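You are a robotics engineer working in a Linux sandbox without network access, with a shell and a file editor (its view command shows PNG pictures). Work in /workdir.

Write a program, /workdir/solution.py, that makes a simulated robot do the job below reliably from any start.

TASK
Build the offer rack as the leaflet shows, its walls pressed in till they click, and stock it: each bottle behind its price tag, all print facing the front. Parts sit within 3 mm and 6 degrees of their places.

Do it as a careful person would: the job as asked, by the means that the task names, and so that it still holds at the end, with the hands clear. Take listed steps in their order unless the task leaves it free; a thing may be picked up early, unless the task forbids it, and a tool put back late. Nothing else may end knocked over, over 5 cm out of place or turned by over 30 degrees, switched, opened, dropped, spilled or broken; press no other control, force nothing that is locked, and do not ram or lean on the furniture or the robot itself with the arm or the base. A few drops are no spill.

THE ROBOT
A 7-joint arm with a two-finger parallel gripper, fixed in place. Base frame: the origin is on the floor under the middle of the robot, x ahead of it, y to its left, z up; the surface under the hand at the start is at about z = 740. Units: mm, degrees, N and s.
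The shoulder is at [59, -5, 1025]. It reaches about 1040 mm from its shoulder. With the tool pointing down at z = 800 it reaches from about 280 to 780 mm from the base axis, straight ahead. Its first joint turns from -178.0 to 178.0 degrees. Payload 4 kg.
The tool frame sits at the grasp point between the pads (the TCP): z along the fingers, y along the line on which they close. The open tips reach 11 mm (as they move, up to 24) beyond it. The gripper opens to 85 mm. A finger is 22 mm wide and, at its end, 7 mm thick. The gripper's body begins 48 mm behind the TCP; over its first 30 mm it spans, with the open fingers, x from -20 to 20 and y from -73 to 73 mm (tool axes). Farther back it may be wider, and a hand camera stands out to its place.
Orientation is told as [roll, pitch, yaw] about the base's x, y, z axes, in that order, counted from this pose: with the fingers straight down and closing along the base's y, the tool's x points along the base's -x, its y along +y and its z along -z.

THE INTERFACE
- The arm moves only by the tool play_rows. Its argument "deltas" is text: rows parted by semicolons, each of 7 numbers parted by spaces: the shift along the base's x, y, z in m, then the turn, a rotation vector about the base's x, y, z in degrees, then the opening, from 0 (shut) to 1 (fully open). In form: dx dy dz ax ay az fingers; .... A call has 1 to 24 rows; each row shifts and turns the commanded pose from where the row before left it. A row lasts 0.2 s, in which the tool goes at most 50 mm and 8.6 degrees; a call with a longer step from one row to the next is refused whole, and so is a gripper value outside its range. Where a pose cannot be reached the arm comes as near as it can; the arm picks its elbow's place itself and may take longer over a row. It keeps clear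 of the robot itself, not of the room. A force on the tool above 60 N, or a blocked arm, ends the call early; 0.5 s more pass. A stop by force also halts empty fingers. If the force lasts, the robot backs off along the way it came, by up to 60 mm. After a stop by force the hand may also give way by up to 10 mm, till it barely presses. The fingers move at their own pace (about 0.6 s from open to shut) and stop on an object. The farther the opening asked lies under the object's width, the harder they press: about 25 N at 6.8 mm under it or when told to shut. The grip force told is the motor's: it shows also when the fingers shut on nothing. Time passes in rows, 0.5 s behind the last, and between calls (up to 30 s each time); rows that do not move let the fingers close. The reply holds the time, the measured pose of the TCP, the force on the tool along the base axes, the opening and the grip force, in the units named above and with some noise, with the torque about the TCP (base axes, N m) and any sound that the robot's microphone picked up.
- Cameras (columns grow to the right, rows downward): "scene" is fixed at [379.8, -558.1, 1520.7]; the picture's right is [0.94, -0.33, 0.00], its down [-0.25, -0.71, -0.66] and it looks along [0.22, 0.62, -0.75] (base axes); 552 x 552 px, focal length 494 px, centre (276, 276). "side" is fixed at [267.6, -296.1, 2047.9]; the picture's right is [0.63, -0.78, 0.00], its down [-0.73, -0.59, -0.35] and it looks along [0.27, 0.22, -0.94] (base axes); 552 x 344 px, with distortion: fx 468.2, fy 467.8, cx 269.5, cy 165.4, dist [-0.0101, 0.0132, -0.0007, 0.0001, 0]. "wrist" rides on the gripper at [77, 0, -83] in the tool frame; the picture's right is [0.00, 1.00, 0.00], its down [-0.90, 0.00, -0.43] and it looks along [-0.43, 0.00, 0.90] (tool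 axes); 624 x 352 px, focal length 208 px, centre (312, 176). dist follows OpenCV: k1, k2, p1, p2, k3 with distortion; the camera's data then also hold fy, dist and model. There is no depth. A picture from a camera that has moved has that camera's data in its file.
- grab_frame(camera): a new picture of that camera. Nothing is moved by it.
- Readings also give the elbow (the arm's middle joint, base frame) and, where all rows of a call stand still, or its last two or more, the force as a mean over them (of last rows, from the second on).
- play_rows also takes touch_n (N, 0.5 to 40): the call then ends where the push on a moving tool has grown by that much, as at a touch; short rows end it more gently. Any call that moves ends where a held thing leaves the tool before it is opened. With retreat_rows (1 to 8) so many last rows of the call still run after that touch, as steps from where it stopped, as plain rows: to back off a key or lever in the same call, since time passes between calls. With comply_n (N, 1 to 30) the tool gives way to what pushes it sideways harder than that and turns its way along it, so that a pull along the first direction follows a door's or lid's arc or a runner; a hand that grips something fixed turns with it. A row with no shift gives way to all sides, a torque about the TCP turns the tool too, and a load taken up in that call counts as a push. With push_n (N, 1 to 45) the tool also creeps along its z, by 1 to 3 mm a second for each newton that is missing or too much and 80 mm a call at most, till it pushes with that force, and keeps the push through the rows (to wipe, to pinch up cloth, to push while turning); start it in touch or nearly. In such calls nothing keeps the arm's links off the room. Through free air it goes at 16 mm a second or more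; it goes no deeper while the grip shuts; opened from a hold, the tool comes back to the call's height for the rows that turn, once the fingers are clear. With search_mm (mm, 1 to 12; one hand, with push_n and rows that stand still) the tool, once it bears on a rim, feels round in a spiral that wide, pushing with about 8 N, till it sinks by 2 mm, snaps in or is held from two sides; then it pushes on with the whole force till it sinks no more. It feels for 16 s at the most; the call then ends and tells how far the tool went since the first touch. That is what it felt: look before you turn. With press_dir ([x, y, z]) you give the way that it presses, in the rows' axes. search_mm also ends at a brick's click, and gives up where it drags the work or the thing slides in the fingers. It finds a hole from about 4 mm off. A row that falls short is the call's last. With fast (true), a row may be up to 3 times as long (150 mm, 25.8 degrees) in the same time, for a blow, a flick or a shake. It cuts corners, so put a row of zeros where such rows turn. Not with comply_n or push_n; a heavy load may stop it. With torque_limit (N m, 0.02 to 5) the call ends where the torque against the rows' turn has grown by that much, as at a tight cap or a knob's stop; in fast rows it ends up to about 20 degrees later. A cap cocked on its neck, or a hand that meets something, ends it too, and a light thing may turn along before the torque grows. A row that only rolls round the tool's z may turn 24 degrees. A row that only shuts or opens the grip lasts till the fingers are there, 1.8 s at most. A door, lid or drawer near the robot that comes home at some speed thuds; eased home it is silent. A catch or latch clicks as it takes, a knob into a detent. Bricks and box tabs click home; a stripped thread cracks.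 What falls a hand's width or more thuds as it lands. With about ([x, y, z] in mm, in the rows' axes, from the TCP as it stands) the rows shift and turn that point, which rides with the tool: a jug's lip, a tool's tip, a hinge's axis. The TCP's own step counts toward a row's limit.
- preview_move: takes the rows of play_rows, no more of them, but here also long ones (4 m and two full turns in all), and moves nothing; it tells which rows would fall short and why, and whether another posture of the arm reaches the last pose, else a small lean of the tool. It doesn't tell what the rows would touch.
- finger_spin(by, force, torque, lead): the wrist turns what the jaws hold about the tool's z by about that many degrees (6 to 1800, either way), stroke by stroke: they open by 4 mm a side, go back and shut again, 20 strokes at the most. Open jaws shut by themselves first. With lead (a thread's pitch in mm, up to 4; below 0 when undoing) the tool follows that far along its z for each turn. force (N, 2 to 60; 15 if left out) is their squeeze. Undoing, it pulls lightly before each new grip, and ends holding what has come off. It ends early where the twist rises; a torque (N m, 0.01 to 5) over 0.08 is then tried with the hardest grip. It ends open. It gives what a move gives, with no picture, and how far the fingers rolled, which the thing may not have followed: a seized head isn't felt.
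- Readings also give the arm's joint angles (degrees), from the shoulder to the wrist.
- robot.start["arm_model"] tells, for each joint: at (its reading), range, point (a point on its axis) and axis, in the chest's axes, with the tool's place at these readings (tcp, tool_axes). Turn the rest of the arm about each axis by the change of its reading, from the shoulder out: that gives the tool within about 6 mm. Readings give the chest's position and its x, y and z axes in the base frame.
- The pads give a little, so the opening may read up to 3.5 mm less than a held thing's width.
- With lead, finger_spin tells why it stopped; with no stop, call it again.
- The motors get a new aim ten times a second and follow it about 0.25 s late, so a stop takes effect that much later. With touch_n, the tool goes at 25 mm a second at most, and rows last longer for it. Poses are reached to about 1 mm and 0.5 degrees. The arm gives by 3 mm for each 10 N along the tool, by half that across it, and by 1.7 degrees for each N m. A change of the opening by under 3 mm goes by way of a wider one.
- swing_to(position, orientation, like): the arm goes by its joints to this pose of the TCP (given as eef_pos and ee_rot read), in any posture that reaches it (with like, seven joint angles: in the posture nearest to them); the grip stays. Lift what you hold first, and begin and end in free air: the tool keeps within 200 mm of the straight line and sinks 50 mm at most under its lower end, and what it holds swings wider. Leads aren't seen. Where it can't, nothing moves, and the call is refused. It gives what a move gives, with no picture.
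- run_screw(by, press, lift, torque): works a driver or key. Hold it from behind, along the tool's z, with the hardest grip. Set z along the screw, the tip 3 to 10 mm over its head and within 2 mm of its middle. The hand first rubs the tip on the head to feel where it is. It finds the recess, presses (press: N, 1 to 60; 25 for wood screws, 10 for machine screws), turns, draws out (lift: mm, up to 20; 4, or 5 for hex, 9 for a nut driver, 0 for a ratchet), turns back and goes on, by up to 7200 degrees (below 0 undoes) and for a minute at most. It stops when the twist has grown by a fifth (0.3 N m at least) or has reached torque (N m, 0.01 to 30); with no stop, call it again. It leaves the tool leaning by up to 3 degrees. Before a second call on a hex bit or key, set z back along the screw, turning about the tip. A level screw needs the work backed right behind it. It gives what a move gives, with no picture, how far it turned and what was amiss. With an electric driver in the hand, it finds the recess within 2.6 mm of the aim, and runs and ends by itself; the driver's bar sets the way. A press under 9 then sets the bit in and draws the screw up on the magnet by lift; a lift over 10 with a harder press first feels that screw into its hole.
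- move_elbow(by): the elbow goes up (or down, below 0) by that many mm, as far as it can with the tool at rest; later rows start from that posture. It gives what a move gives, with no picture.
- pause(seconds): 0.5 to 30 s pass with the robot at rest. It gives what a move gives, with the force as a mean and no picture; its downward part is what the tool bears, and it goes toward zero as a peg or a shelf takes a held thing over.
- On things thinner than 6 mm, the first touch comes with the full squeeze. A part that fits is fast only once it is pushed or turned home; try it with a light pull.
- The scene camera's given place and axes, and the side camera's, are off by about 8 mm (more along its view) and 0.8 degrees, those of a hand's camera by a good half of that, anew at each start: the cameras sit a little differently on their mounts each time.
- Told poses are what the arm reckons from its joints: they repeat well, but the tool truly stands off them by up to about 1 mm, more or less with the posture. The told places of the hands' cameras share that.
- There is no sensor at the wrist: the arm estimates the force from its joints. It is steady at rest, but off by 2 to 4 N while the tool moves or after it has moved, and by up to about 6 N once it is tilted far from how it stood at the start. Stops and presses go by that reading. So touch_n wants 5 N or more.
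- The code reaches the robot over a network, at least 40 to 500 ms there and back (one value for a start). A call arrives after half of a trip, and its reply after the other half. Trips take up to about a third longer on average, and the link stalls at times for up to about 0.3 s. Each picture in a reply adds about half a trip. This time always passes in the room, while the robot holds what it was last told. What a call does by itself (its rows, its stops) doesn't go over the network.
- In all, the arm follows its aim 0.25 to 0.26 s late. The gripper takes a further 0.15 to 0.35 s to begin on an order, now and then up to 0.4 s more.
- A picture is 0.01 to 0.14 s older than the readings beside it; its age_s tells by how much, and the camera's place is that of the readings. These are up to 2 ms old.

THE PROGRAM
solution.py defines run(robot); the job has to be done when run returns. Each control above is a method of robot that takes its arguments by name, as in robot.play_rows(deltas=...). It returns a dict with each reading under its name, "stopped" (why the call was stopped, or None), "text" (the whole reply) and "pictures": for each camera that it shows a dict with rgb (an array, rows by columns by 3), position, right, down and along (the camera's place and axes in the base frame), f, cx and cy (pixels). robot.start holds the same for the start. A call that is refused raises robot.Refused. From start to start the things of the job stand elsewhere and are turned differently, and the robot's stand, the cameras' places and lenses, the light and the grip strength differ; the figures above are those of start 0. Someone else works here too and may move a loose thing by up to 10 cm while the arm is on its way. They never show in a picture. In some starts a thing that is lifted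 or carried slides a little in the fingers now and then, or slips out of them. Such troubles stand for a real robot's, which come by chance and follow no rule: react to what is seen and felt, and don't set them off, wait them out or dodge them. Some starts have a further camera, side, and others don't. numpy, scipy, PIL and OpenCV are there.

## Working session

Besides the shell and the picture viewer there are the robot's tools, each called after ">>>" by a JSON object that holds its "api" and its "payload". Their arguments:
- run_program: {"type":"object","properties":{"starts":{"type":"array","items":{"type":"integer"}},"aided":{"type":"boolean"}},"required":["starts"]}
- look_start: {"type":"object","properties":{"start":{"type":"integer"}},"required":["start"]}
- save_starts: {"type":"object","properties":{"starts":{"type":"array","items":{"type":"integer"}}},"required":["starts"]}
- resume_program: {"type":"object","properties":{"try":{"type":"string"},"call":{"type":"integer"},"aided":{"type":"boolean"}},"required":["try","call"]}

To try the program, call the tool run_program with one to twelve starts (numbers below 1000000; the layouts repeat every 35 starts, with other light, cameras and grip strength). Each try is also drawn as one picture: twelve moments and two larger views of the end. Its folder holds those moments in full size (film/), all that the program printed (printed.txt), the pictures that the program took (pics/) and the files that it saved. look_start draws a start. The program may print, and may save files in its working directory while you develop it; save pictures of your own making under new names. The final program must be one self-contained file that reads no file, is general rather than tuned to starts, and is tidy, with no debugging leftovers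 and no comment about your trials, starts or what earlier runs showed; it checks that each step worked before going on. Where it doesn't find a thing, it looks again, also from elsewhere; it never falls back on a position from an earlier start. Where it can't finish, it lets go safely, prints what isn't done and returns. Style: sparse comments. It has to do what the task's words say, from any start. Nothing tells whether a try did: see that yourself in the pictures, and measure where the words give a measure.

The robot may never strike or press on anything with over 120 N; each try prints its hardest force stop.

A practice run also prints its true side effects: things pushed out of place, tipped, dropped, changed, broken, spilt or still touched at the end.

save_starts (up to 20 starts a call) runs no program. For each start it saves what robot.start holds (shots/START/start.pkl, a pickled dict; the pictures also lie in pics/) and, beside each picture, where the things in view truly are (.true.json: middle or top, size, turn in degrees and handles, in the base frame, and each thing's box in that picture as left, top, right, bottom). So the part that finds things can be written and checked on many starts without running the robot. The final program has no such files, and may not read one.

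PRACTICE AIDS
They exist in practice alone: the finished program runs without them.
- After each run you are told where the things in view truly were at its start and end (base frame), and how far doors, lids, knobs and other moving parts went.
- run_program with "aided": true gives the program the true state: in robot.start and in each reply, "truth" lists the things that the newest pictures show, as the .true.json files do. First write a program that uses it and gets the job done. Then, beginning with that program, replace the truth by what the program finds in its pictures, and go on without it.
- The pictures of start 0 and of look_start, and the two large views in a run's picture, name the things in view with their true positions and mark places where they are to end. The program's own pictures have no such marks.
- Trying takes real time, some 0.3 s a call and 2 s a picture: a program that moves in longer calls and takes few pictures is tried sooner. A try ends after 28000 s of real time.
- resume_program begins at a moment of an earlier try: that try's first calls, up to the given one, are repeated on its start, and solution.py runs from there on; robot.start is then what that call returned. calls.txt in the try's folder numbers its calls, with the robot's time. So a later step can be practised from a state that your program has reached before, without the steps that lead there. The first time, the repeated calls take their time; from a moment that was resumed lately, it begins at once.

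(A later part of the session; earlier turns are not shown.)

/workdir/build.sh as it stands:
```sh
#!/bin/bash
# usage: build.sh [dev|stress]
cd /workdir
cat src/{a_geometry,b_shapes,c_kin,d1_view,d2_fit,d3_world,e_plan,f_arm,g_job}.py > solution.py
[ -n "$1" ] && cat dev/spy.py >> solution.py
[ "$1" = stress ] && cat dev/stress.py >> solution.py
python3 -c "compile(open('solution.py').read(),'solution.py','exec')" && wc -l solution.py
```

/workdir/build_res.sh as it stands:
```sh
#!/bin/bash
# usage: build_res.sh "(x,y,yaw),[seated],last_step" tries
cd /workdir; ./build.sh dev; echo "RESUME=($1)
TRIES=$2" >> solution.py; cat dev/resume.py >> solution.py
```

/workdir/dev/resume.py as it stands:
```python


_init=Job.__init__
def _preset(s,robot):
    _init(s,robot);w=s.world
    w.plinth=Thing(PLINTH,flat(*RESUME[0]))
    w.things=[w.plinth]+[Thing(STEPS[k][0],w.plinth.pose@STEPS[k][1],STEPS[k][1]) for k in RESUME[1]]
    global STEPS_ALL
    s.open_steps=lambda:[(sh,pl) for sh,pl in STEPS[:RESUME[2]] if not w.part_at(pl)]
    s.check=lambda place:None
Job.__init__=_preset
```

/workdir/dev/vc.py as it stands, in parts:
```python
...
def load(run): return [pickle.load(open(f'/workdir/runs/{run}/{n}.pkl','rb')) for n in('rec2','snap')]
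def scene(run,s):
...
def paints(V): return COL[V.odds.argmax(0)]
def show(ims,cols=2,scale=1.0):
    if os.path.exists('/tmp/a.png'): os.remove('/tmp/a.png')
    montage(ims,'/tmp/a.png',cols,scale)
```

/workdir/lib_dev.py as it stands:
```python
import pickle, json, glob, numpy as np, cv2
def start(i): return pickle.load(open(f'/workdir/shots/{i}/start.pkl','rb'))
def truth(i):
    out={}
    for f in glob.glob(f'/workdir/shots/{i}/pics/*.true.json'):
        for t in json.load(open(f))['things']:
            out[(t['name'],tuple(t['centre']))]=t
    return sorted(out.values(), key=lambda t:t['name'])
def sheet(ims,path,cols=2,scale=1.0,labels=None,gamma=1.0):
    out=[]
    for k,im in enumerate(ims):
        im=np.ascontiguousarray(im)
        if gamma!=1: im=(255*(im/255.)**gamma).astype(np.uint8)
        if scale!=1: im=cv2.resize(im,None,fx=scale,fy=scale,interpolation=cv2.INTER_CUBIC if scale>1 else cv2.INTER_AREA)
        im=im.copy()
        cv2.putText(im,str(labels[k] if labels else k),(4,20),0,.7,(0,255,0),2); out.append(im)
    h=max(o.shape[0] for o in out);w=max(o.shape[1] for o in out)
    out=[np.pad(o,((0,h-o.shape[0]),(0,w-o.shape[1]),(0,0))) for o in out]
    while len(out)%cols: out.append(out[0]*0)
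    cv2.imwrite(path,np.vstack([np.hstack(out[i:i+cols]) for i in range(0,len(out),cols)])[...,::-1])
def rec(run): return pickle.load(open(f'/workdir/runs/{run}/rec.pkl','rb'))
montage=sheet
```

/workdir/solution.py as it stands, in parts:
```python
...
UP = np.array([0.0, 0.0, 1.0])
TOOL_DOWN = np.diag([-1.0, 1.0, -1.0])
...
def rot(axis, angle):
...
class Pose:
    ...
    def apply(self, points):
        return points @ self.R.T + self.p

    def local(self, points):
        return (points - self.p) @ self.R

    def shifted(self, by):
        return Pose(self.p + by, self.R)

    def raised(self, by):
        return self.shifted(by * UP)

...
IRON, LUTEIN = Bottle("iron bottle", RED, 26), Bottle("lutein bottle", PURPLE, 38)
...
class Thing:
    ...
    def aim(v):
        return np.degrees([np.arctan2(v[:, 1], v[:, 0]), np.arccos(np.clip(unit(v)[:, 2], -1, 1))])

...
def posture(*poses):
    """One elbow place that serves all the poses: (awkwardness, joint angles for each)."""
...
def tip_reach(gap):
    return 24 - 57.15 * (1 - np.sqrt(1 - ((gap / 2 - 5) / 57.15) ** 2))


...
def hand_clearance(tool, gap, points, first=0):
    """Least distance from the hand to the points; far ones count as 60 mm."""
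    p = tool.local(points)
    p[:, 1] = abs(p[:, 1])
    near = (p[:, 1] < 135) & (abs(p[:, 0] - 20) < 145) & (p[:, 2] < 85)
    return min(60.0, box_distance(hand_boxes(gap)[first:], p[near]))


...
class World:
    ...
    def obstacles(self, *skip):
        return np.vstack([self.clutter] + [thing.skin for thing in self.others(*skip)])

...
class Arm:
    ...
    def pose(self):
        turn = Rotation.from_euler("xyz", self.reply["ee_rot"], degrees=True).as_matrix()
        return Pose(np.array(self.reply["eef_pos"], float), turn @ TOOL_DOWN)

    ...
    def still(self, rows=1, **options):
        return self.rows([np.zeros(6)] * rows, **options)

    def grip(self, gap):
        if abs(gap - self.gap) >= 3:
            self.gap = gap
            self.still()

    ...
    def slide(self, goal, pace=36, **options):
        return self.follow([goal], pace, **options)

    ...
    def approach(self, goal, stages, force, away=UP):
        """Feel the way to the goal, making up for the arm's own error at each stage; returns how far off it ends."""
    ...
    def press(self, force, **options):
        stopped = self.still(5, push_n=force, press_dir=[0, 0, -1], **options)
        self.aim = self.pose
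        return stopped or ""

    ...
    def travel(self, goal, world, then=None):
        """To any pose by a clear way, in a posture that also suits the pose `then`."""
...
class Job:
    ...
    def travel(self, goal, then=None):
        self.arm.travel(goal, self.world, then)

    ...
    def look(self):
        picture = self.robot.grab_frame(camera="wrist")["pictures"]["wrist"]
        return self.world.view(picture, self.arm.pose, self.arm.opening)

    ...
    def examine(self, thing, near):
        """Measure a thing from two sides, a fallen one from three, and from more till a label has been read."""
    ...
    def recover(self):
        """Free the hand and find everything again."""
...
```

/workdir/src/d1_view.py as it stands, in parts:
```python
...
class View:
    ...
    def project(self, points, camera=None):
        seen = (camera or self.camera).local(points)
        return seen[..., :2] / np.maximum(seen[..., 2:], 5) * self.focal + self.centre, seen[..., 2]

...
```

View /tmp/a.png

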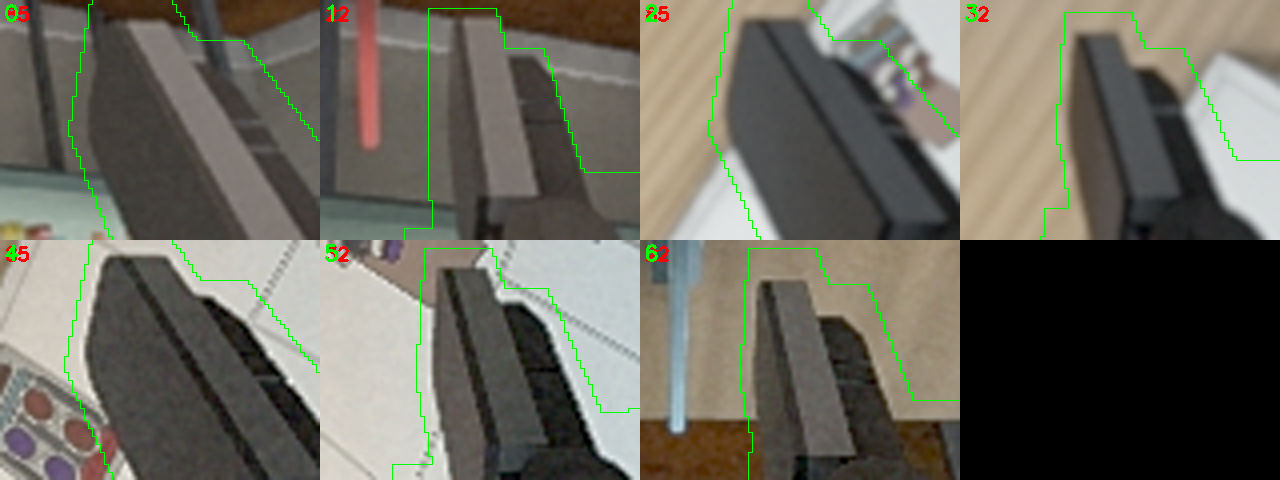

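```bash
cd /workdir && grep -n "DROP" runs/026_start256/log.txt; grep -n "" runs/026_start256/log.txt | sed -n '/DROP iron/,$p' | cut -c1-170 | head -90
```

```text
105:# DROP front fence row 6 of 12 over [2, 3, 4, 5, 6, 7, 8, 9, 10, 11] seated 1
416:# DROP iron bottle row 15 of 24 over [0, 1, 2, 3, 4, 5, 6, 7, 8, 9, 10, 11, 12, 13, 14, 15, 16, 17, 18, 19, 20, 21, 22, 23] seated 7
416:# DROP iron bottle row 15 of 24 over [0, 1, 2, 3, 4, 5, 6, 7, 8, 9, 10, 11, 12, 13, 14, 15, 16, 17, 18, 19, 20, 21, 22, 23] seated 7
417:314 t705.5 follow<travel<travel<carry_to  [434.4, 198.5, 941.4] [-0.1, -6.9, -65.5] F[-0.8, -1.7, -0.8] g0.0/28.8 q[37, 22, 5, 99, 6, 60, 80]  
418:# MISHAP in advance the iron bottle slipped out of the fingers
419:315 t706.6 follow<withdraw<recover  [434.1, 198.1, 967.9] [0.0, -6.9, -65.6] F[0.8, -1.7, -2.6] g0.0/28.9 q[36, 20, 5, 97, 6, 64, 80]  
420:316 t710.9 swing<travel<travel<views_from<survey  [430.4, 131.9, 1060.0] [-0.1, -0.2, -11.0] F[-1.2, -2.1, -1.6] g0.0/29.2 q[18, 12, -1, 91, 0, 78, 149]  
421:317 t712.5 grip<views_from<survey<recover  [430.3, 131.9, 1060.0] [-0.1, -0.2, -11.0] F[-1.5, -2.1, -1.4] g85.3/0.1 q[18, 12, -1, 91, 0, 78, 149]  
422:318 PIC
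423:319 t715.2 swing<travel<travel<views_from<survey  [301.0, 334.1, 1059.7] [0.0, -0.3, 19.9] F[0.6, -3.5, -0.2] g85.3/0.0 q[52, 14, -3, 87, 1, 78, 145]  
424:320 PIC
425:321 t719.4 swing<travel<travel<views_from<survey  [437.0, -109.3, 1060.2] [0.1, -0.2, -42.1] F[-2.0, -1.5, -0.8] g85.3/0.1 q[-14, 12, 2, 91, 0, 77, 155]  
426:322 PIC
427:323 t728.2 swing<travel<travel<views_from<survey  [686.0, -71.9, 1070.0] [0.2, 11.8, 174.1] F[-2.2, -2.9, -0.4] g85.3/0.1 q[-6, 37, 2, 51, -1, 80, 2]  
428:324 PIC
429:325 t730.6 swing<travel<travel<views_from<survey  [655.7, 213.6, 1069.9] [0.3, 12.0, -162.0] F[-0.7, -3.6, -0.9] g85.3/0.0 q[19, 37, -1, 50, 2, 80, -2]  
430:326 PIC
431:327 t732.9 swing<travel<travel<views_from<survey  [512.7, 462.2, 1069.5] [0.0, 12.1, -138.0] F[0.3, -2.7, -0.3] g85.3/0.0 q[45, 40, -2, 46, 2, 82, -5]  
432:328 PIC
433:# found 6 missing [] 
434:#   plinth at [461, 233, 751] e[-1.3, -0.0, 0.0] yaw 0.3 tilt 0/0 
435:#   leaflet [-0.0, -1.0, -1.0] 
436:#   leaflet [19.0, -779.0, -0.0] 
437:#   lutein bottle at [583, 38, 782] e[-1.3, -0.4, 0.5] yaw 2.3 tilt 0/0 
438:#   lutein bottle at [411, 41, 782] e[-1.2, 0.4, 0.5] yaw 0.8 tilt 0/0 
439:#   iron bottle at [544, -53, 782] e[-1.6, -0.3, 0.5] yaw -1.6 tilt 0/0 
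440:#   iron bottle at [454, 202, 786] e[-0.9, 0.9, -0.5] yaw -0.3 tilt 90/90
441:329 t740.9 swing<travel<travel<views_from<examine  [365.2, 197.8, 915.9] [-16.0, -8.0, -91.7] F[0.0, -2.1, -0.1] g85.3/0.0 q[30, 29, -2, 97, -1, 72, 56]  
442:330 PIC
443:331 t748.7 swing<travel<travel<views_from<examine  [412.0, 193.7, 923.7] [17.1, -5.5, 131.3] F[-1.9, -3.2, -0.5] g85.3/0.1 q[28, 33, 1, 88, -2, 77, -75]  
444:332 PIC
445:333 t753.9 swing<travel<travel<views_from<examine  [385.8, 287.8, 898.4] [-5.7, -16.8, -137.0] F[-1.6, -4.5, -1.7] g85.3/0.1 q[37, 38, -2, 84, -4, 76, 5]  
446:334 PIC
447:# confirm 3 iron bottle at [454, 201, 786] e[-1.0, -0.4, -0.5] yaw -0.3 tilt 90/90
448:# examined 3 iron bottle at [454, 201, 786] e[-1.0, -0.4, -0.5] yaw -0.3 tilt 90/90
449:# ACCEPT 10 0 False off [62.5, -13.6, 24.5] -178.6 true ([161.8, 72.2, -22.5], 41, 0)
450:# ACCEPT 10 26 False off [62.5, -13.6, 24.5] -178.6 true ([161.8, 72.2, -22.5], 41, 0)
451:# MISHAP in advance the iron bottle cannot be reached
452:335 t759.2 follow<withdraw<recover  [384.8, 287.9, 923.5] [-5.7, -16.7, -137.0] F[-1.1, -2.1, -1.3] g85.3/0.0 q[37, 36, -2, 82, -3, 79, 4]  
453:336 t767.3 swing<travel<travel<views_from<survey  [430.4, 131.2, 1060.0] [0.0, 0.2, -10.9] F[-0.6, -2.0, -2.1] g85.3/0.0 q[18, 12, -1, 90, 0, 78, 150]  
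454:337 PIC
455:338 t770.0 swing<travel<travel<views_from<survey  [301.4, 334.6, 1059.6] [0.1, 0.1, 20.0] F[-0.1, -2.7, -1.9] g85.3/0.0 q[51, 14, -3, 87, 1, 78, 145]  
456:339 PIC
457:340 t774.2 swing<travel<travel<views_from<survey  [436.6, -108.3, 1059.9] [0.0, -0.1, -42.2] F[-1.0, -2.4, 0.1] g85.3/0.0 q[-14, 12, 2, 91, 0, 77, 155]  
458:341 PIC
459:342 t783.0 swing<travel<travel<views_from<survey  [686.7, -72.5, 1070.2] [0.1, 12.0, 174.0] F[-1.2, -1.7, -1.9] g85.3/0.0 q[-6, 37, 2, 51, -1, 80, 1]  
460:343 PIC
461:344 t785.5 swing<travel<travel<views_from<survey  [655.9, 213.8, 1070.0] [0.1, 11.9, -162.3] F[-0.7, -3.7, -1.0] g85.3/0.0 q[19, 37, -1, 50, 1, 80, -3]  
462:345 PIC
463:346 t788.6 swing<travel<travel<views_from<survey  [512.7, 461.2, 1069.7] [0.1, 11.9, -138.0] F[-0.7, -2.3, -1.4] g85.3/0.0 q[46, 40, -1, 46, 2, 83, -4]  
464:347 PIC
465:# found 9 missing [] 
466:#   plinth at [461, 233, 751] e[-0.6, 0.0, 0.0] yaw 0.3 tilt 0/0 
467:#   leaflet [-1.0, -1.0, -1.0] 
468:#   leaflet [19.0, -775.0, -0.0] 
469:#   lutein bottle at [583, 38, 782] e[-1.3, -0.5, 0.5] yaw 1.8 tilt 0/0 
470:#   lutein bottle at [411, 41, 782] e[-0.6, 0.3, 0.5] yaw -0.6 tilt 0/0 
471:#   iron bottle at [544, -53, 782] e[-1.5, -0.3, 0.5] yaw -1.9 tilt 0/0 
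472:#   iron bottle at [454, 201, 786] e[-0.9, -0.1, -0.5] yaw -0.9 tilt 90/90
473:348 t796.6 swing<travel<travel<views_from<examine  [366.3, 196.6, 916.0] [-16.2, -8.1, -92.0] F[-0.7, -2.8, -0.5] g85.3/0.1 q[30, 29, -1, 97, -2, 72, 56]  
474:349 PIC
475:350 t805.2 swing<travel<travel<views_from<examine  [411.9, 193.5, 924.1] [17.2, -5.7, 131.3] F[-1.2, -2.9, -1.2] g85.3/0.1 q[28, 33, 1, 88, -2, 77, -74]  
476:351 PIC
477:352 t810.4 swing<travel<travel<views_from<examine  [385.4, 287.1, 898.3] [-5.7, -17.2, -137.4] F[-0.4, -2.5, -0.7] g85.3/0.1 q[37, 38, -2, 84, -3, 76, 4]  
478:353 PIC
479:# confirm 3 iron bottle at [454, 201, 786] e[-1.1, -0.5, -0.5] yaw -0.6 tilt 90/90
480:# examined 3 iron bottle at [454, 201, 786] e[-1.1, -0.5, -0.5] yaw -0.6 tilt 90/90
481:# ACCEPT 10 0 False off [62.2, -13.5, 24.5] -178.8 true ([161.8, 72.2, -22.5], 41, 0)
482:354 t818.0 grip<drag<perform  [385.7, 286.9, 898.2] [-5.7, -17.2, -137.4] F[-0.1, -2.5, -0.4] g0.0/29.9 q[37, 38, -2, 84, -3, 76, 4]  
483:355 t819.2 follow<go<rise<travel  [385.1, 286.8, 936.4] [-5.6, -17.1, -137.4] F[-2.2, -3.6, -0.6] g0.0/29.6 q[38, 35, -1, 81, -4, 82, 5]  
484:356 t824.2 swing<travel<travel<drag  [441.5, 196.1, 922.6] [-0.1, -21.9, -28.6] F[-0.2, -1.9, -2.3] g0.0/29.1 q[42, 20, 1, 112, 30, 44, 89]  
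485:357 t825.3 follow<go<travel<travel  [441.0, 196.1, 884.5] [-0.2, -21.9, -28.6] F[-0.3, -2.7, -1.6] g0.0/29.4 q[44, 24, 2, 115, 33, 38, 84]  
486:358 t827.8 follow<approach<drag {'touch_n': 5} [441.1, 196.1, 851.8] [-0.1, -21.9, -28.6] F[-0.9, -1.7, 0.2] g0.0/29.4 q[45, 28, 4, 117, 36, 33, 80]  
487:359 t829.7 follow<approach<drag {'touch_n': 5} [441.4, 195.9, 835.9] [-0.1, -21.9, -28.7] F[-1.3, -0.9, -0.8] g0.0/30.4 q[46, 30, 5, 118, 38, 30, 77]  stopped in row 
488:360 t831.6 follow<drag<perform {'push_n': 8} [458.4, 227.1, 831.7] [-0.7, -21.9, -28.7] F[-5.1, -7.4, 3.2] g0.0/29.8 q[46, 34, 3, 111, 36, 34, 78]  
489:361 t833.0 follow<withdraw<drag  [460.5, 231.1, 873.5] [-0.2, -22.0, -28.3] F[-0.8, -2.2, -2.3] g0.0/29.3 q[44, 29, 0, 109, 33, 40, 83]  
490:# dragged iron bottle [19.0, 35.0, 0.0] cost 40 lean 22
491:362 t834.4 follow<go<travel<travel  [449.6, 226.2, 917.7] [-0.1, -21.9, -28.4] F[0.3, -1.9, -3.9] g0.0/29.5 q[43, 23, -2, 108, 31, 47, 86]  
492:363 t836.0 grip<views_from<examine  [449.7, 226.3, 917.4] [-0.2, -21.9, -28.4] F[-0.1, -2.0, -3.4] g85.3/0.1 q[43, 23, -2, 108, 31, 47, 86]  
493:364 PIC
494:365 t838.0 follow<go<travel<travel  [509.0, 330.8, 885.3] [-0.1, -21.9, -28.5] F[-0.8, -2.0, -2.1] g85.3/0.0 q[46, 39, -3, 86, 30, 54, 86]  
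495:366 PIC
496:367 t839.4 follow<go<rise<travel  [508.4, 330.7, 923.4] [0.0, -21.9, -28.5] F[-0.5, -1.4, -2.4] g85.3/0.2 q[46, 36, -3, 84, 27, 58, 89]  
497:368 t842.1 swing<travel<travel<views_from<examine  [394.5, 119.2, 925.2] [-0.3, -22.4, -28.3] F[0.1, -1.3, -2.7] g85.3/0.0 q[36, 10, -1, 126, 34, 39, 89]  
498:369 t843.4 follow<go<travel<travel  [394.3, 119.7, 886.5] [-0.2, -22.1, -28.3] F[-0.8, -1.2, -0.7] g85.3/0.0 q[37, 15, 0, 130, 40, 32, 81]  
499:370 PIC
500:# confirm 3 iron bottle at [456, 206, 786] e[-1.3, -0.2, 0.5] yaw 0.9 tilt 90/91
501:# examined 3 iron bottle at [456, 206, 786] e[-1.3, -0.2, 0.5] yaw 0.9 tilt 90/91
502:# ACCEPT 10 0 False off [55.7, -14.4, 24.5] 179.6 true ([161.8, 72.2, -22.5], 41, 0)
503:# ACCEPT 10 26 False off [55.7, -14.4, 24.5] 179.6 true ([161.8, 72.2, -22.5], 41, 0)
504:# MISHAP in advance the iron bottle cannot be reached
505:371 t848.8 follow<withdraw<recover  [394.8, 119.2, 911.7] [-0.1, -22.1, -28.3] F[-0.7, -1.7, -3.5] g85.3/0.1 q[35, 12, -2, 127, 36, 37, 87]  
```

```bash
cd /workdir && cat dev/spy.py; cat dev/exp_drag.py; cat build_exp.sh
```

```text
import pickle, time, traceback
KIND={'rack plinth':PLINTH,'red header board':HEADER,'blue front fence':FENCE,'grey divider':DIVIDER,'brown price tag':IRON_TAG,'purple price tag':LUTEIN_TAG,'small iron bottle':IRON,'small lutein bottle':LUTEIN,'leaflet':LEAFLET}
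REC=[];LAST={'truth':[]};LOG=open('log.txt','w')
def say(*a): print(*a,file=LOG,flush=True)
def tpose(t):
    p=flat(*t['centre'][:2],t['yaw']+(90 if 'div' in t['name'] else 0),t['centre'][2]-t['size'][2]/2)
    return p@flat(0,-96.5,0,0) if t['name']=='leaflet' else p
def err(th):
    c=[t for t in LAST['truth'] if KIND.get(t['name']) is th.shape]
    t=min(c,key=lambda t:np.linalg.norm(t['centre']-th.middle),default=None)
    if t is None: return f'{th.shape.name} unseen'
    if th.shape is LEAFLET: return f'leaflet {(th.pose.p-tpose(t).p).round().tolist()}'
    tilt=np.degrees(np.arccos(np.clip(th.pose.R[2,2],-1,1)))
    return f"{th.shape.name} at {th.middle.round().astype(int).tolist()} e{(th.middle-t['centre']).round(1).tolist()} yaw {wrap(th.pose.yaw-tpose(t).yaw,th.shape.period):.1f} tilt {tilt:.0f}/{t['tilt']}{' askew' if th.askew else ''}"
class Spy:
    def __init__(s,r): s.r=r;s.start=r.start;s.Refused=r.Refused;REC.append(('start',{k:v for k,v in r.start.items() if k!='pictures'}))
    def __getattr__(s,n):
        def f(**k):
            try: r=getattr(s.r,n)(**k)
            except s.r.Refused as e: say(f'{len(REC)} {n} REFUSED {e}');REC.append((n,str(e)));raise
            keep={a:b for a,b in r.items() if a!='pictures'}
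            if n=='grab_frame':
                LAST['truth']=r.get('truth',[]);pic=dict(r['pictures']['wrist']);pic['rgb']=cv2.imencode('.png',np.asarray(pic['rgb']))[1];keep['pictures']={'wrist':pic}
                say(len(REC),'PIC')
            elif 't' in r:
                who='<'.join(fr.name for fr in traceback.extract_stack()[::-1][1:8] if fr.name not in('slide','still','w','g','rows','jump'))
                say(f"{len(REC)} t{r['t']} {who} { {a:b for a,b in k.items() if a not in('deltas','position','orientation','like','press_dir')} or ''} {r['eef_pos']} {r['ee_rot']} F{r['force']} g{r['finger_gap']}/{r['grasp_force']} q{np.round(r['joint angles']).astype(int).tolist()} {r.get('heard','')} {(r['stopped'] or '').replace('; the commanded pose is now the measured one','').replace('the force on the tool changed by as much as was asked','touch')[:200]}")
            REC.append((n,keep))
            return r
        return f
def hook(cls,name,after):
    orig=getattr(cls,name)
    def w(s,*a,**k):
        try: r=orig(s,*a,**k)
        except Mishap as e: say('# MISHAP in',name,e);raise
        except Exception: say('# ERROR',traceback.format_exc());raise
        after(s,r,*a);return r
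    setattr(cls,name,w)
def off(w,th):
    ds=[(w.plinth.pose@way).inverse()@th.pose for sh,pl in STEPS if sh is th.shape for way in ways(sh,pl)]
    d=min(ds,key=lambda d:np.linalg.norm(d.p)+abs(d.yaw)/100);return f'off {d.p.round(1).tolist()} {d.yaw:.1f}'
def true_offs(T):
    pl=next((tpose(t) for t in T if t['name']=='rack plinth'),None);out=[]
    for sh,place in STEPS if pl else ():
        c=[((pl@place).inverse()@tpose(t),t) for t in T if KIND.get(t['name']) is sh]
        d,t=min(c,key=lambda d:np.linalg.norm(d[0].p),default=(None,None))
        out.append(d and (d.p,wrap(d.yaw,sh.period),t['tilt']))
    return out
def after_accept(s,r,part,n):
    if s.world.over_rack(part.middle):
        k=min(range(11),key=lambda k:np.linalg.norm((s.world.plinth.pose@STEPS[k][1]).p-part.pose.p));t=(true_offs(LAST['truth']) or [None]*11)[k]
        say('# ACCEPT',k,n,bool(r),off(s.world,part),'true',t and (t[0].round(1).tolist(),round(t[1]),t[2]))
hook(Job,'confirm',lambda s,r,v,th:say('# confirm',len(v),err(th)))
hook(Job,'examine',lambda s,r,th,near:say('# examined',len(r),err(th)))
hook(Job,'accept',after_accept)
hook(Job,'take',lambda s,r,th,pick,v:say('# took',th.shape.name,f'lean {pick.hold.lean:.0f} cost {pick.cost:.1f} gap {pick.gap:.0f} foot {pick.by_foot} tipped {pick.entry is not pick.closing}'))
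hook(Job,'drag',lambda s,r,th,m:say('# dragged',th.shape.name,m.stroke.round().tolist(),f'cost {m.cost:.0f} lean {m.pick.entry.lean:.0f}'))
hook(Job,'advance',lambda s,r,*a:None)
hook(Job,'recover',lambda s,r:None)
hook(World,'find_all',lambda s,r,v:say('# found',len(v),'missing',[x.name for x in r],*['\n#   '+err(t) for t in s.things if not t.place]))
hook(World,'turn_by_label',lambda s,r,v,th:r or say('# label unread',len(v)))
SNAP=[]
def snap(kind,job_or_world,views,thing):
    w=getattr(job_or_world,'world',job_or_world);P=lambda p:p and (p.p,p.R)
    SNAP.append(dict(kind=kind,call=len(REC),views=[(v.number,P(v.tool),v.gap) for v in views],thing=w.things.index(thing) if thing in w.things else None,
        held=w.things.index(JOB[0].arm.part) if JOB[0].arm.part in w.things else None,
        things=[(t.shape.name,P(t.pose),P(t.place),t.askew) for t in w.things],table=w.table and w.table.shape.corners[:len(w.table.shape.corners)//2]+0.5*UP,top=w.top,mount=P(w.mount),tint=w.tint,clutter=w.clutter.astype('f4'),room=w.room.astype('f4')))
JOB=[]
def before(cls,name,f):
    orig=getattr(cls,name)
    def w(s,*a,**k): f(s,*a);return orig(s,*a,**k)
    setattr(cls,name,w)
before(Job,'confirm',lambda s,v,th:snap('confirm',s,v,th))
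before(World,'find_all',lambda s,v:snap('survey',s,v,None))
hook(Job,'look',lambda s,r:setattr(r,'number',len(REC)-1))
def run(robot):
    t0=time.time();job=Job(Spy(robot));JOB.append(job)
    try: job.run()
    except Exception as e: print('ERR',repr(e)[:300],[f.name for f in traceback.extract_tb(e.__traceback__)])
    try:
        job.look();o=true_offs(LAST['truth'])
        print('offs',' '.join('?' if t is None else f'{np.linalg.norm(t[0]):.1f}/{t[1]:.0f}' for t in o[5:]),'walls',round(max([np.linalg.norm(t[0]) for t in o[:5] if t],default=-1),1),end=' ')
    except Exception as e: print(repr(e))
    pickle.dump(REC,open('rec2.pkl','wb'));pickle.dump(SNAP,open('snap.pkl','wb'))
    print('real',round(time.time()-t0),'cpu',round(time.process_time()),'pics',sum(n=='grab_frame' for n,_ in REC))


def run(robot):
    job=Job(Spy(robot));JOB.append(job);arm,w=job.arm,job.world
    job.recover()
    def truth(th):
        job.look();c=[t for t in LAST['truth'] if KIND.get(t['name']) is th.shape]
        t=min(c,key=lambda t:np.linalg.norm(t['centre']-th.middle));return np.array(t['centre']),round(t['yaw']),t['tilt']
    for shape in (DIVIDER,IRON_TAG,IRON):
      try:
        part=min((t for t in w.loose if t.shape is shape),key=lambda t:np.hypot(*t.pose.p[:2]))
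        m=best_move(shape,part,None,w.obstacles(part),None)
        views=job.examine(part,m.pick.entry);m=best_move(shape,part,None,w.obstacles(part),None)
        job.take(part,m.pick,views);arm.withdraw(HOVER)
        spot=free_spots(w,part,75)[0];rest=flat(*spot,part.pose.yaw);goal=rest@arm.hold
        job.travel(goal.raised(HOVER));arm.go(goal.raised(15))
        ax=goal.R[:,1] if shape is IRON else rest.R[:,0]
        piv=rest.p+15*UP;arm.go(about(piv,np.r_[0,0,0,35*ax])@arm.aim,8)
        job.let_go(rest,shape.open_gap+10);job.recover()
        part=min((t for t in w.loose if t.shape is shape),key=lambda t:np.linalg.norm(t.pose.p-rest.p))
        print(shape.name,err(part))
        job.examine(part,arm.aim)
        for lean,force,d in ((0,6,(1,0)),(0,6,(0,1)),(30,6,(-1,0)),(30,10,(0,-1)),(0,3,(1,0))):
            if shape is IRON: d=part.pose.R[:2,2]*(1 if d[0]+d[1]>0 else -1)
            top=part.pose.apply((30 if shape is IRON else 22)*UP);top[2]=TABLE+(49 if shape is IRON else 6)
            R=rot(2,bearing(top))@rot(1,-lean)@rot(2,90)@TOOL_DOWN
            tool=Pose(top-24*R[:,2],R)
            arm.grip(0);job.travel(tool.raised(60));a=truth(part)
            arm.go(tool.raised(25));h=arm.approach(tool,(15,-10),5)
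            step=np.r_[d[0],d[1],0,0,0,0]*5
            st=arm.rows([step]*8,push_n=force,press_dir=[0,0,-1]);F=arm.reply['force'];arm.aim=arm.pose
            arm.withdraw(60);b=truth(part)
            print(' lean',lean,'f',force,np.round(d,1),'h',round(h,1),'moved',(b[0]-a[0]).round().tolist(),b[1]-a[1],b[2],F,st)
            part.pose=part.pose.shifted((b[0]-a[0])*(1,1,0));arm.grip(85)
      except Exception as e: print('ERR',repr(e),traceback.format_exc()[-300:])
cd /workdir; cat src/a_geometry.py src/b_shapes.py src/c_kin.py src/e_plan.py src/f_arm.py src/g_job.py dev/true_world.py $1 > solution.py; python3 -c "import solution"
```

```bash
cd /workdir && cat > dev/exp_lane.py <<'EOF'


def run(robot):
    job=Job(Spy(robot));JOB.append(job);arm,w=job.arm,job.world
    job.recover()
    def truth():
        job.look();c=[t for t in LAST['truth'] if KIND.get(t['name']) is IRON]
        t=min(c,key=lambda t:np.linalg.norm(t['centre']-w.plinth.middle));return w.plinth.pose.local(np.array(t['centre'])).round(1).tolist(),round(t['yaw']),t['tilt']
    part=next(t for t in w.loose if t.shape is IRON and not t.upright)
    job.examine(part,arm.aim);print(err(part),truth())
    P=w.plinth.pose;cap=P.local(part.pose.apply(76*UP));print('cap',cap.round(1))
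    try:
      for lean in (30,45):
        R=P.R@rot(0,lean)@rot(2,90)@TOOL_DOWN
        if R[2,0]>0: R=R@rot(2,180)
        for flip in (0,180):
            tool=Pose(P.apply(np.array([np.sign(cap[0])*29.5,cap[1]+4,62]))-tip_reach(39)*R[:,2],R@rot(2,flip))
            print(lean,flip,'posture',posture(tool,tool.raised(40))[0],'body',hand_clearance(tool,39,w.obstacles(part),3))
        tool=min((Pose(tool.p,R@rot(2,f)) for f in (0,180)),key=lambda t:posture(t,t.raised(40))[0]-hand_clearance(t,39,w.obstacles(part),3)/4)
        arm.grip(39);job.travel(tool.raised(50),tool);job.look()
        h=arm.approach(tool,(15,-15),5);print('h',round(h,1),arm.reply['force']);job.look()
        arm.slide(arm.aim.raised(0.5));arm.grip(0);print('gap',arm.opening,arm.reply['force'],truth())
        for k in range(4):
            st=arm.slide(arm.aim.shifted(15*UP-P.R[:,1]*3),4,touch_n=15);print(' up',st and st[:30],arm.opening,arm.reply['force'],truth())
        if arm.opening>20:
            arm.slide(arm.aim.raised(50),10);print('high',arm.opening,truth());arm.still(10);print('later',arm.opening,truth());break
    except Exception as e: print('ERR',repr(e),traceback.format_exc()[-300:])
    pickle.dump(REC,open('rec2.pkl','wb'));pickle.dump(SNAP,open('snap.pkl','wb'))
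EOF
./build_res.sh "(462,233,-120),[0,1,2,3,4,5,6],8" 8; cat dev/exp_lane.py >> solution.py
```

```text
2505 solution.py
```

>>> {"api": "resume_program", "payload": {"try": "026_start256", "call": 334, "aided": true}}

```text
start 256: the program ran to its end; ended at 951 s after 82 calls; force stops 0; side effects: none; picture: runs/027_start256/film.png
truly, at the start (base frame, mm): rack plinth middle [463.0, 233.0, 751.0], turned -120.0 degrees; brown price tag middle [379.0, -69.0, 758.0], turned -91.0 degrees; small iron bottle middle [494.0, 69.0, 782.0], turned -53.0 degrees; small iron bottle middle [546.0, -53.0, 782.0], turned -80.0 degrees; purple price tag middle [322.0, 131.0, 758.0], turned -80.0 degrees; small lutein bottle middle [412.0, 41.0, 782.0], turned -79.0 degrees; small lutein bottle middle [584.0, 38.0, 782.0], turned 64.0 degrees; grey divider middle [368.0, 390.0, 768.0], turned -103.0 degrees; grey divider middle [402.0, 463.0, 768.0], turned -79.0 degrees; grey divider middle [338.0, 512.0, 768.0], turned -86.0 degrees; blue front fence middle [467.0, 561.0, 762.0], turned -91.0 degrees; red header board middle [553.0, 474.0, 834.0], turned -110.0 degrees; short post middle [434.0, -240.0, 784.0], turned -90.0 degrees; long post middle [519.0, -240.0, 809.0], turned -90.0 degrees; leaflet middle [798.0, 247.0, 873.0], turned -105.0 degrees; brass bearing middle [344.0, -240.0, 745.0], turned 90.0 degrees
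truly, at the end (base frame, mm): rack plinth middle [462.0, 233.0, 751.0], turned -120.0 degrees; brown price tag middle [417.0, 293.0, 770.0], turned -120.0 degrees; small iron bottle middle [445.0, 209.0, 786.0], turned 58.0 degrees; small iron bottle middle [546.0, -53.0, 782.0], turned -80.0 degrees; purple price tag middle [387.0, 242.0, 770.0], turned -120.0 degrees; small lutein bottle middle [412.0, 41.0, 782.0], turned -79.0 degrees; small lutein bottle middle [584.0, 38.0, 782.0], turned 64.0 degrees; grey divider middle [440.0, 178.0, 780.0], turned 60.0 degrees; grey divider middle [469.0, 229.0, 780.0], turned 60.0 degrees; grey divider middle [498.0, 281.0, 780.0], turned 60.0 degrees; blue front fence middle [421.0, 257.0, 774.0], turned 60.0 degrees; red header board middle [517.0, 202.0, 846.0], turned -120.0 degrees; leaflet middle [798.0, 247.0, 873.0], turned -105.0 degrees; long post middle [519.0, -240.0, 809.0], turned -90.0 degrees; short post middle [434.0, -240.0, 784.0], turned -90.0 degrees
iron bottle at [454, 201, 786] e[-1.3, -0.1, -0.5] yaw -0.2 tilt 90/90 ([31.0, 10.6, 47.0], 62, 90)
cap [30.8 43.  46.5]
30 0 posture 0.06446000477663132 body 17.00149678585896
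30 180 posture 0.06446000477663132 body 0.0
h 4.6 [-1.3, -2.3, -0.8]
gap 0.0 [0.0, -1.1, -0.2] ([30.8, 7.0, 49.0], 1, 102)
 up stopped in row 4: the held thi 0.0 [-0.6, -1.9, -2.8] ([28.8, 2.4, 46.0], 58, 90)
 up None 0.0 [0.4, -1.5, -2.2] ([28.8, 2.4, 46.0], 58, 90)
 up None 0.0 [2.2, -1.8, -2.3] ([28.8, 2.4, 46.0], 58, 90)
 up None 0.0 [0.8, -1.2, -3.6] ([28.8, 2.4, 46.0], 58, 90)
45 0 posture 0.1954772747668812 body 15.30572450221084
45 180 posture 0.20201462757460045 body 15.305724502210836
h 7.4 [-0.5, -0.7, 0.7]
gap 0.0 [1.1, -2.0, 1.3] ([28.9, 0.2, 49.0], -1, 100)
 up stopped in row 3: the held thi 0.0 [-0.2, -2.0, -1.5] ([29.0, -2.1, 47.0], 52, 91)
 up None 0.0 [0.0, -2.3, -1.5] ([29.0, -2.1, 46.0], 58, 90)
 up None 0.0 [1.0, -2.9, -2.5] ([29.0, -2.1, 46.0], 58, 90)
 up None 0.0 [0.1, -2.6, -1.9] ([29.0, -2.1, 46.0], 58, 90)
```

```bash
cd /workdir && python3 - <<'EOF'
s=open('dev/exp_lane.py').read()
s=s.replace("cap=P.local(part.pose.apply(76*UP))","cap=P.local(part.pose.apply(38*UP))")
s=s.replace("for lean in (30,45):","for lean,G in ((0,40),(0,38),(0,42)):")
s=s.replace("tip_reach(39)","tip_reach(G)").replace("arm.grip(39)","arm.grip(G+8);arm.grip(G)").replace("cap[1]+4","cap[1]-6")
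s=s.replace("arm.slide(arm.aim.raised(0.5));arm.grip(0)","print(arm.opening,arm.press(10)[:40],P.local(arm.pose.apply(tip_reach(G)*UP)).round(1),arm.opening);arm.grip(0)")
s=s.replace("-P.R[:,1]*3","")
open('dev/exp_lane.py','w').write(s)
EOF
./build_res.sh "(462,233,-120),[0,1,2,3,4,5,6],8" 8; cat dev/exp_lane.py >> solution.py
```

```text
2505 solution.py
```

>>> {"api": "resume_program", "payload": {"try": "026_start256", "call": 334, "aided": true}}

```text
start 256: the program ran to its end; ended at 959 s after 97 calls; force stops 0; side effects: none; picture: runs/028_start256/film.png
truly, at the start (base frame, mm): rack plinth middle [463.0, 233.0, 751.0], turned -120.0 degrees; brown price tag middle [379.0, -69.0, 758.0], turned -91.0 degrees; small iron bottle middle [494.0, 69.0, 782.0], turned -53.0 degrees; small iron bottle middle [546.0, -53.0, 782.0], turned -80.0 degrees; purple price tag middle [322.0, 131.0, 758.0], turned -80.0 degrees; small lutein bottle middle [412.0, 41.0, 782.0], turned -79.0 degrees; small lutein bottle middle [584.0, 38.0, 782.0], turned 64.0 degrees; grey divider middle [368.0, 390.0, 768.0], turned -103.0 degrees; grey divider middle [402.0, 463.0, 768.0], turned -79.0 degrees; grey divider middle [338.0, 512.0, 768.0], turned -86.0 degrees; blue front fence middle [467.0, 561.0, 762.0], turned -91.0 degrees; red header board middle [553.0, 474.0, 834.0], turned -110.0 degrees; short post middle [434.0, -240.0, 784.0], turned -90.0 degrees; long post middle [519.0, -240.0, 809.0], turned -90.0 degrees; leaflet middle [798.0, 247.0, 873.0], turned -105.0 degrees; brass bearing middle [344.0, -240.0, 745.0], turned 90.0 degrees
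truly, at the end (base frame, mm): rack plinth middle [462.0, 233.0, 751.0], turned -120.0 degrees; brown price tag middle [417.0, 293.0, 770.0], turned -120.0 degrees; small iron bottle middle [457.0, 204.0, 786.0], turned 63.0 degrees; small iron bottle middle [546.0, -53.0, 782.0], turned -80.0 degrees; purple price tag middle [387.0, 242.0, 770.0], turned -120.0 degrees; small lutein bottle middle [412.0, 41.0, 782.0], turned -79.0 degrees; small lutein bottle middle [584.0, 38.0, 782.0], turned 64.0 degrees; grey divider middle [440.0, 178.0, 780.0], turned 60.0 degrees; grey divider middle [469.0, 229.0, 780.0], turned 60.0 degrees; grey divider middle [498.0, 281.0, 780.0], turned 60.0 degrees; blue front fence middle [421.0, 257.0, 774.0], turned 60.0 degrees; red header board middle [517.0, 202.0, 846.0], turned -120.0 degrees; leaflet middle [798.0, 247.0, 873.0], turned -105.0 degrees
iron bottle at [454, 201, 786] e[-1.2, -0.4, -0.5] yaw -0.3 tilt 90/90 ([30.8, 10.4, 47.0], 62, 90)
cap [31.8  5.  46.5]
0 0 posture 3.3575906850486834e-65 body 3.9929080652652544
0 180 posture 3.3575906850486834e-65 body 0.0
h 0.8 [0.6, -1.6, 0.9]
40.5  [29.2 -1.3 62.6] 40.8
gap 33.7 [-2.1, -4.0, 10.7] ([28.9, 11.6, 46.0], 60, 90)
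 up stopped in row 4: the held thi 0.0 [-0.6, -2.7, -1.1] ([28.5, 10.2, 46.0], 64, 90)
 up None 0.0 [-1.3, -2.8, -2.0] ([27.2, 10.6, 46.0], 64, 90)
 up None 0.0 [-1.7, -2.6, -2.6] ([27.2, 10.6, 46.0], 64, 90)
 up None 0.0 [-0.5, -2.6, -2.8] ([27.2, 10.6, 46.0], 64, 90)
0 0 posture 1.414002459466032e-67 body 3.9929080652652544
0 180 posture 1.414002459466032e-67 body 0.0
h 0.4 [-0.9, -1.8, -0.5]
37.7  [29.1 -1.  62.3] 38.1
gap 29.9 [-3.1, -1.4, 12.1] ([27.2, 10.6, 46.0], 60, 90)
 up None 0.0 [-0.4, -3.7, -0.3] ([28.5, 10.2, 46.0], 63, 90)
 up stopped in row 1: the held thi 0.0 [0.5, -3.1, -1.1] ([27.2, 10.6, 46.0], 63, 90)
 up None 0.0 [-0.4, -3.0, -3.0] ([27.2, 10.6, 46.0], 63, 90)
 up None 0.0 [-0.9, -2.3, -1.8] ([27.2, 10.6, 46.0], 63, 90)
0 0 posture 4.3803867970614516e-66 body 3.9929080652652544
0 180 posture 4.3803867970614516e-66 body 0.0
h 5.1 [-1.6, -4.4, 1.3]
41.5  [27.5 -0.6 66.5] 42.5
gap 0.0 [-2.9, -4.0, 19.6] ([26.7, 11.5, 46.0], 63, 90)
 up stopped in row 4: the held thi 0.0 [-0.5, -2.4, -1.2] ([27.2, 10.6, 46.0], 63, 90)
 up None 0.0 [-0.5, -4.3, -2.7] ([27.2, 10.6, 46.0], 63, 90)
 up None 0.0 [-0.7, -3.0, -1.5] ([27.2, 10.6, 46.0], 63, 90)
 up None 0.0 [0.1, -1.3, -1.9] ([27.2, 10.6, 46.0], 63, 90)
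```

```bash
cd /workdir && ./build.sh && grep -v "^[0-9]" runs/025_start301/log.txt | grep -v "leaflet\|bottle\|price\|plinth at" | cut -c1-150 | head -70; cat dev/r1.py
```

```text
2418 solution.py
# label unread 6
# label unread 6
# label unread 6
# label unread 6
#   divider at [480, 358, 768] e[-0.1, 0.6, 0.0] yaw -0.4 tilt 0/0 
#   divider at [473, 225, 780] e[-26.5, -6.0, -0.0] yaw -4.3 tilt 0/0 
# label unread 12
# label unread 12
# label unread 12
# label unread 12
# found 12 missing [] 
#   divider at [483, 359, 768] e[2.8, 1.6, -0.0] yaw -1.2 tilt 0/0 
#   divider at [470, 227, 780] e[-28.6, -3.9, -0.0] yaw -9.3 tilt 0/0 
# found 16 missing [] 
#   divider at [482, 357, 768] e[1.8, 0.2, -0.0] yaw 0.3 tilt 0/0 
#   divider at [468, 226, 770] e[-30.7, -4.6, -9.6] yaw -6.3 tilt 21/0 askew 
# confirm 3 divider at [473, 231, 772] e[-26.1, -0.3, -8.1] yaw -6.3 tilt 57/0 askew
# examined 3 divider at [473, 231, 772] e[-26.1, -0.3, -8.1] yaw -6.3 tilt 57/0 askew
# ACCEPT 2 0 False off [-5.5, 3.5, 4.8] -6.6 true ([0.7, -0.1, 0.0], 0, 0)
# dragged divider [-102.0, 64.0, 0.0] cost 8 lean 22
# MISHAP in confirm the divider is not where it was
# MISHAP in examine the divider is not where it was
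# MISHAP in advance the divider is not where it was
# found 7 missing [] 
#   divider at [482, 357, 768] e[1.6, -0.2, -0.0] yaw -0.1 tilt 0/0 
#   divider at [475, 237, 790] e[-7.0, 10.1, -15.0] yaw -0.3 tilt 0/112 
# confirm 2 divider at [465, 240, 777] e[-16.7, 12.7, -27.8] yaw 0.8 tilt 25/112 askew
# examined 2 divider at [465, 240, 777] e[-16.7, 12.7, -27.8] yaw 0.8 tilt 25/112 askew
# ACCEPT 2 0 False off [-2.4, -24.9, -0.2] 0.4 true ([0.7, -0.1, 0.0], 0, 0)
# confirm 3 divider at [471, 228, 780] e[-11.5, 0.5, -24.8] yaw 0.7 tilt 9/112 askew
# MISHAP in take the divider has shifted
# MISHAP in advance the divider has shifted
# found 7 missing [] 
#   divider at [482, 357, 768] e[1.6, -0.2, -0.0] yaw -0.1 tilt 0/0 
#   divider at [467, 228, 780] e[-15.2, 1.1, -25.0] yaw 0.7 tilt 0/112 
# confirm 2 divider at [467, 229, 780] e[-15.3, 2.0, -25.0] yaw 1.0 tilt 0/112
# examined 2 divider at [467, 229, 780] e[-15.3, 2.0, -25.0] yaw 1.0 tilt 0/112
# ACCEPT 8 0 False off [-8.7, -26.2, 0.0] 0.5 true ([201.8, 11.0, -22.5], -140, 0)
# confirm 3 divider at [475, 238, 781] e[-24.3, 7.1, 0.9] yaw -1.0 tilt 71/0 askew
# MISHAP in take the divider has shifted
# MISHAP in advance the divider has shifted
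# found 7 missing [] 
#   divider at [482, 357, 768] e[1.6, -0.2, -0.0] yaw -0.0 tilt 0/0 
#   divider at [473, 227, 790] e[-8.9, 0.2, -15.0] yaw 1.1 tilt 0/112 
# confirm 2 divider at [469, 227, 780] e[-13.3, 0.4, -25.4] yaw 0.7 tilt 2/112 askew
# examined 2 divider at [469, 227, 780] e[-13.3, 0.4, -25.4] yaw 0.7 tilt 2/112 askew
# ACCEPT 8 0 False off [-9.8, -28.8, -0.4] 0.2 true ([201.8, 11.0, -22.5], -140, 0)
# confirm 3 divider at [460, 234, 768] e[-38.9, 3.4, -12.0] yaw 0.3 tilt 0/0
# MISHAP in take the divider has shifted
# MISHAP in advance the divider has shifted
# found 7 missing [] 
#   divider at [482, 357, 768] e[1.7, -0.3, -0.0] yaw 0.0 tilt 0/0 
#   divider at [473, 227, 790] e[-8.9, 0.5, -15.0] yaw 1.2 tilt 0/112 
# confirm 2 divider at [470, 230, 774] e[-29.1, -0.9, -6.2] yaw -1.9 tilt 16/0 askew
# examined 2 divider at [470, 230, 774] e[-29.1, -0.9, -6.2] yaw -1.9 tilt 16/0 askew
# ACCEPT 2 0 False off [5.5, -22.6, -5.1] -2.3 true ([0.7, -0.1, 0.0], 0, 0)
# confirm 3 divider at [468, 228, 782] e[-14.4, 0.8, -22.9] yaw 0.2 tilt 5/112 askew
# MISHAP in take the divider has shifted
# MISHAP in advance the divider has shifted
# found 7 missing [] 
#   divider at [482, 357, 768] e[1.8, -0.2, -0.0] yaw -0.1 tilt 0/0 
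#   divider at [467, 228, 780] e[-15.0, 1.4, -25.0] yaw 0.8 tilt 0/112 
# confirm 2 divider at [467, 229, 780] e[-15.1, 1.8, -25.0] yaw 0.9 tilt 0/112
# examined 2 divider at [467, 229, 780] e[-15.1, 1.8, -25.0] yaw 0.9 tilt 0/112
# ACCEPT 8 0 False off [-8.8, -26.2, -0.0] 0.5 true ([201.8, 11.0, -22.5], -140, 0)
# confirm 3 divider at [469, 237, 780] e[-13.5, 9.9, -25.0] yaw -4.8 tilt 0/112
# MISHAP in take the divider has shifted
# MISHAP in advance the divider has shifted
# found 7 missing [] 
#   divider at [482, 357, 768] e[1.8, -0.3, -0.0] yaw -0.0 tilt 0/0 
"""Episodes in which a part lay over the rack, off its place."""
exec(open('/workdir/dev/vc.py').read())
import glob,re
runs=sorted(os.path.basename(os.path.dirname(p)) for p in glob.glob('/workdir/runs/*/snap.pkl'))
runs=[r for r in runs if not sys.argv[1:] or r[:3] in sys.argv[1:]]
tot=Counter()
for run in runs:
    REC,SN=load(run);log=open(f'/workdir/runs/{run}/log.txt').read()
    n=len(re.findall(r'# MISHAP in advance the .* slipped',log));tot[run[:3]+' slips']+=n;tot[run[:3]+' runs']+=1
    ep={}
    for s in SN:
        if s['kind']!='survey': continue
        T={}
        for k,_,_ in s['views'][-6:]:
            for t in REC[k][1].get('truth',[]): T[t['name'],tuple(np.round(np.array(t['centre'])/3))]=t
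        pl=next((tpose(t) for t in T.values() if t['name']=='rack plinth'),None)
        for t in T.values() if pl else ():
            sh=KIND.get(t['name'])
            if sh in STOCK and box_distance_each(pl.local(np.array(t['centre'])[None]))[0]<=15 and (t['tilt']>8 or min(np.linalg.norm(pl.local(np.array(t['centre']))-p.apply(sh.height/2*UP)) for x,p in STEPS if x is sh)>12):
                ep.setdefault(sh.name,[]).append((s['call'],pl.local(np.array(t['centre'])).round().astype(int).tolist(),t['tilt']))
    for k,v in ep.items():
        u=[x for i,x in enumerate(v) if not i or np.linalg.norm(np.subtract(x[1],v[i-1][1]))>4]
        print(run,k,'surveys',len(v),'calls',v[0][0],v[-1][0],'of',len(REC),[x[1:] for x in u][:4],'DROP' if '# DROP' in log else '',open(f'/workdir/runs/{run}/printed.txt').read().count('is built'),flush=True)
print(sorted(tot.items()))
```

```bash
cd /workdir && cat > dev/m4.py <<'EOF'
exec(open('/workdir/dev/vc.py').read())
run='025_start301'
S=[s for s in load(run)[1] if s['kind']=='confirm']
ims=[]
for s in (S[0],S[2],S[3]):
    w,views,th,held=scene(run,s)
    print(s['call'],len(views),[(t['centre'],t['yaw'],t['tilt']) for t in views[-1].truth if 'div' in t['name']],w.plinth.pose.p,w.plinth.pose.yaw)
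    for v in views[:3]:
        u,_=v.project(w.plinth.pose.p+50*UP);c,r=u.round().astype(int);r=np.clip(r,90,262);c=np.clip(c,110,514)
        sl=slice(r-90,r+90),slice(c-110,c+110)
        ims+=[(255*(v.rgb[sl]/255)**.7).astype('u1'),paints(v)[sl]]
show(ims[:16],4,1.5)
EOF
OMP_NUM_THREADS=1 python3 dev/m4.py; OMP_NUM_THREADS=1 timeout 500 python3 dev/r1.py 019 020 021 022 024 026
```

```text
44 3 [([482.0, 219.0, 806.0], -13.0, 108), ([480.0, 357.0, 768.0], -94.0, 0), ([499.0, 231.0, 780.0], -13.0, 0)] [498.79 222.58 740.  ] -12.660250157569003
81 2 [([482.0, 227.0, 805.0], -13.0, 112), ([480.0, 357.0, 768.0], -94.0, 0), ([499.0, 231.0, 780.0], -13.0, 0)] [498.51 222.55 740.  ] -12.664508999179873
85 3 [([482.0, 227.0, 805.0], -13.0, 112), ([480.0, 357.0, 768.0], -94.0, 0), ([499.0, 231.0, 780.0], -13.0, 0)] [499.12 222.81 740.  ] -12.594500803786701
019_start146 front fence surveys 1 calls 152 152 of 773 [([0, -31, 24], 90)] DROP 1
019_start148 lutein price tag surveys 1 calls 530 530 of 945 [([26, -95, 18], 0)] DROP 1
026_start246 front fence surveys 1 calls 84 84 of 664 [([-20, -39, 44], 0)] DROP 1
026_start246 divider surveys 2 calls 150 240 of 664 [([-31, -14, 67], 36), ([-72, -13, 50], 0)] DROP 1
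026_start249 iron price tag surveys 1 calls 243 243 of 513 [([-71, -73, 40], 0)] DROP 0
026_start249 lutein price tag surveys 13 calls 307 511 of 513 [([49, -65, 40], 0)] DROP 0
026_start251 divider surveys 13 calls 390 594 of 596 [([-86, -14, 28], 0)] DROP 0
026_start256 front fence surveys 1 calls 82 82 of 564 [([-55, -70, 26], 98)] DROP 0
026_start256 iron bottle surveys 12 calls 329 556 of 564 [([31, 10, 47], 90), ([26, 9, 46], 91)] DROP 0
026_start259 lutein price tag surveys 1 calls 500 500 of 982 [([30, -81, 23], 90)] DROP 1
026_start259 lutein bottle surveys 1 calls 821 821 of 982 [([32, 20, 69], 42)] DROP 1
026_start262 front fence surveys 1 calls 94 94 of 614 [([1, -30, 26], 91)] DROP 1
026_start262 divider surveys 1 calls 301 301 of 614 [([87, -32, 28], 0)] DROP 1
026_start262 iron price tag surveys 1 calls 367 367 of 614 [([-54, -83, 40], 0)] DROP 1
026_start266 divider surveys 2 calls 157 181 of 872 [([12, 1, 60], 18)] DROP 1
026_start266 lutein price tag surveys 1 calls 589 589 of 872 [([46, -82, 40], 0)] DROP 1
026_start277 divider surveys 1 calls 243 243 of 749 [([70, -17, 50], 0)] DROP 1
026_start277 iron price tag surveys 1 calls 337 337 of 749 [([22, -83, 40], 0)] DROP 1
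[('019 runs', 8), ('019 slips', 32), ('020 runs', 8), ('020 slips', 4), ('021 runs', 12), ('021 slips', 5), ('022 runs', 8), ('022 slips', 3), ('024 runs', 2), ('024 slips', 1), ('026 runs', 10), ('026 slips', 38)]
```

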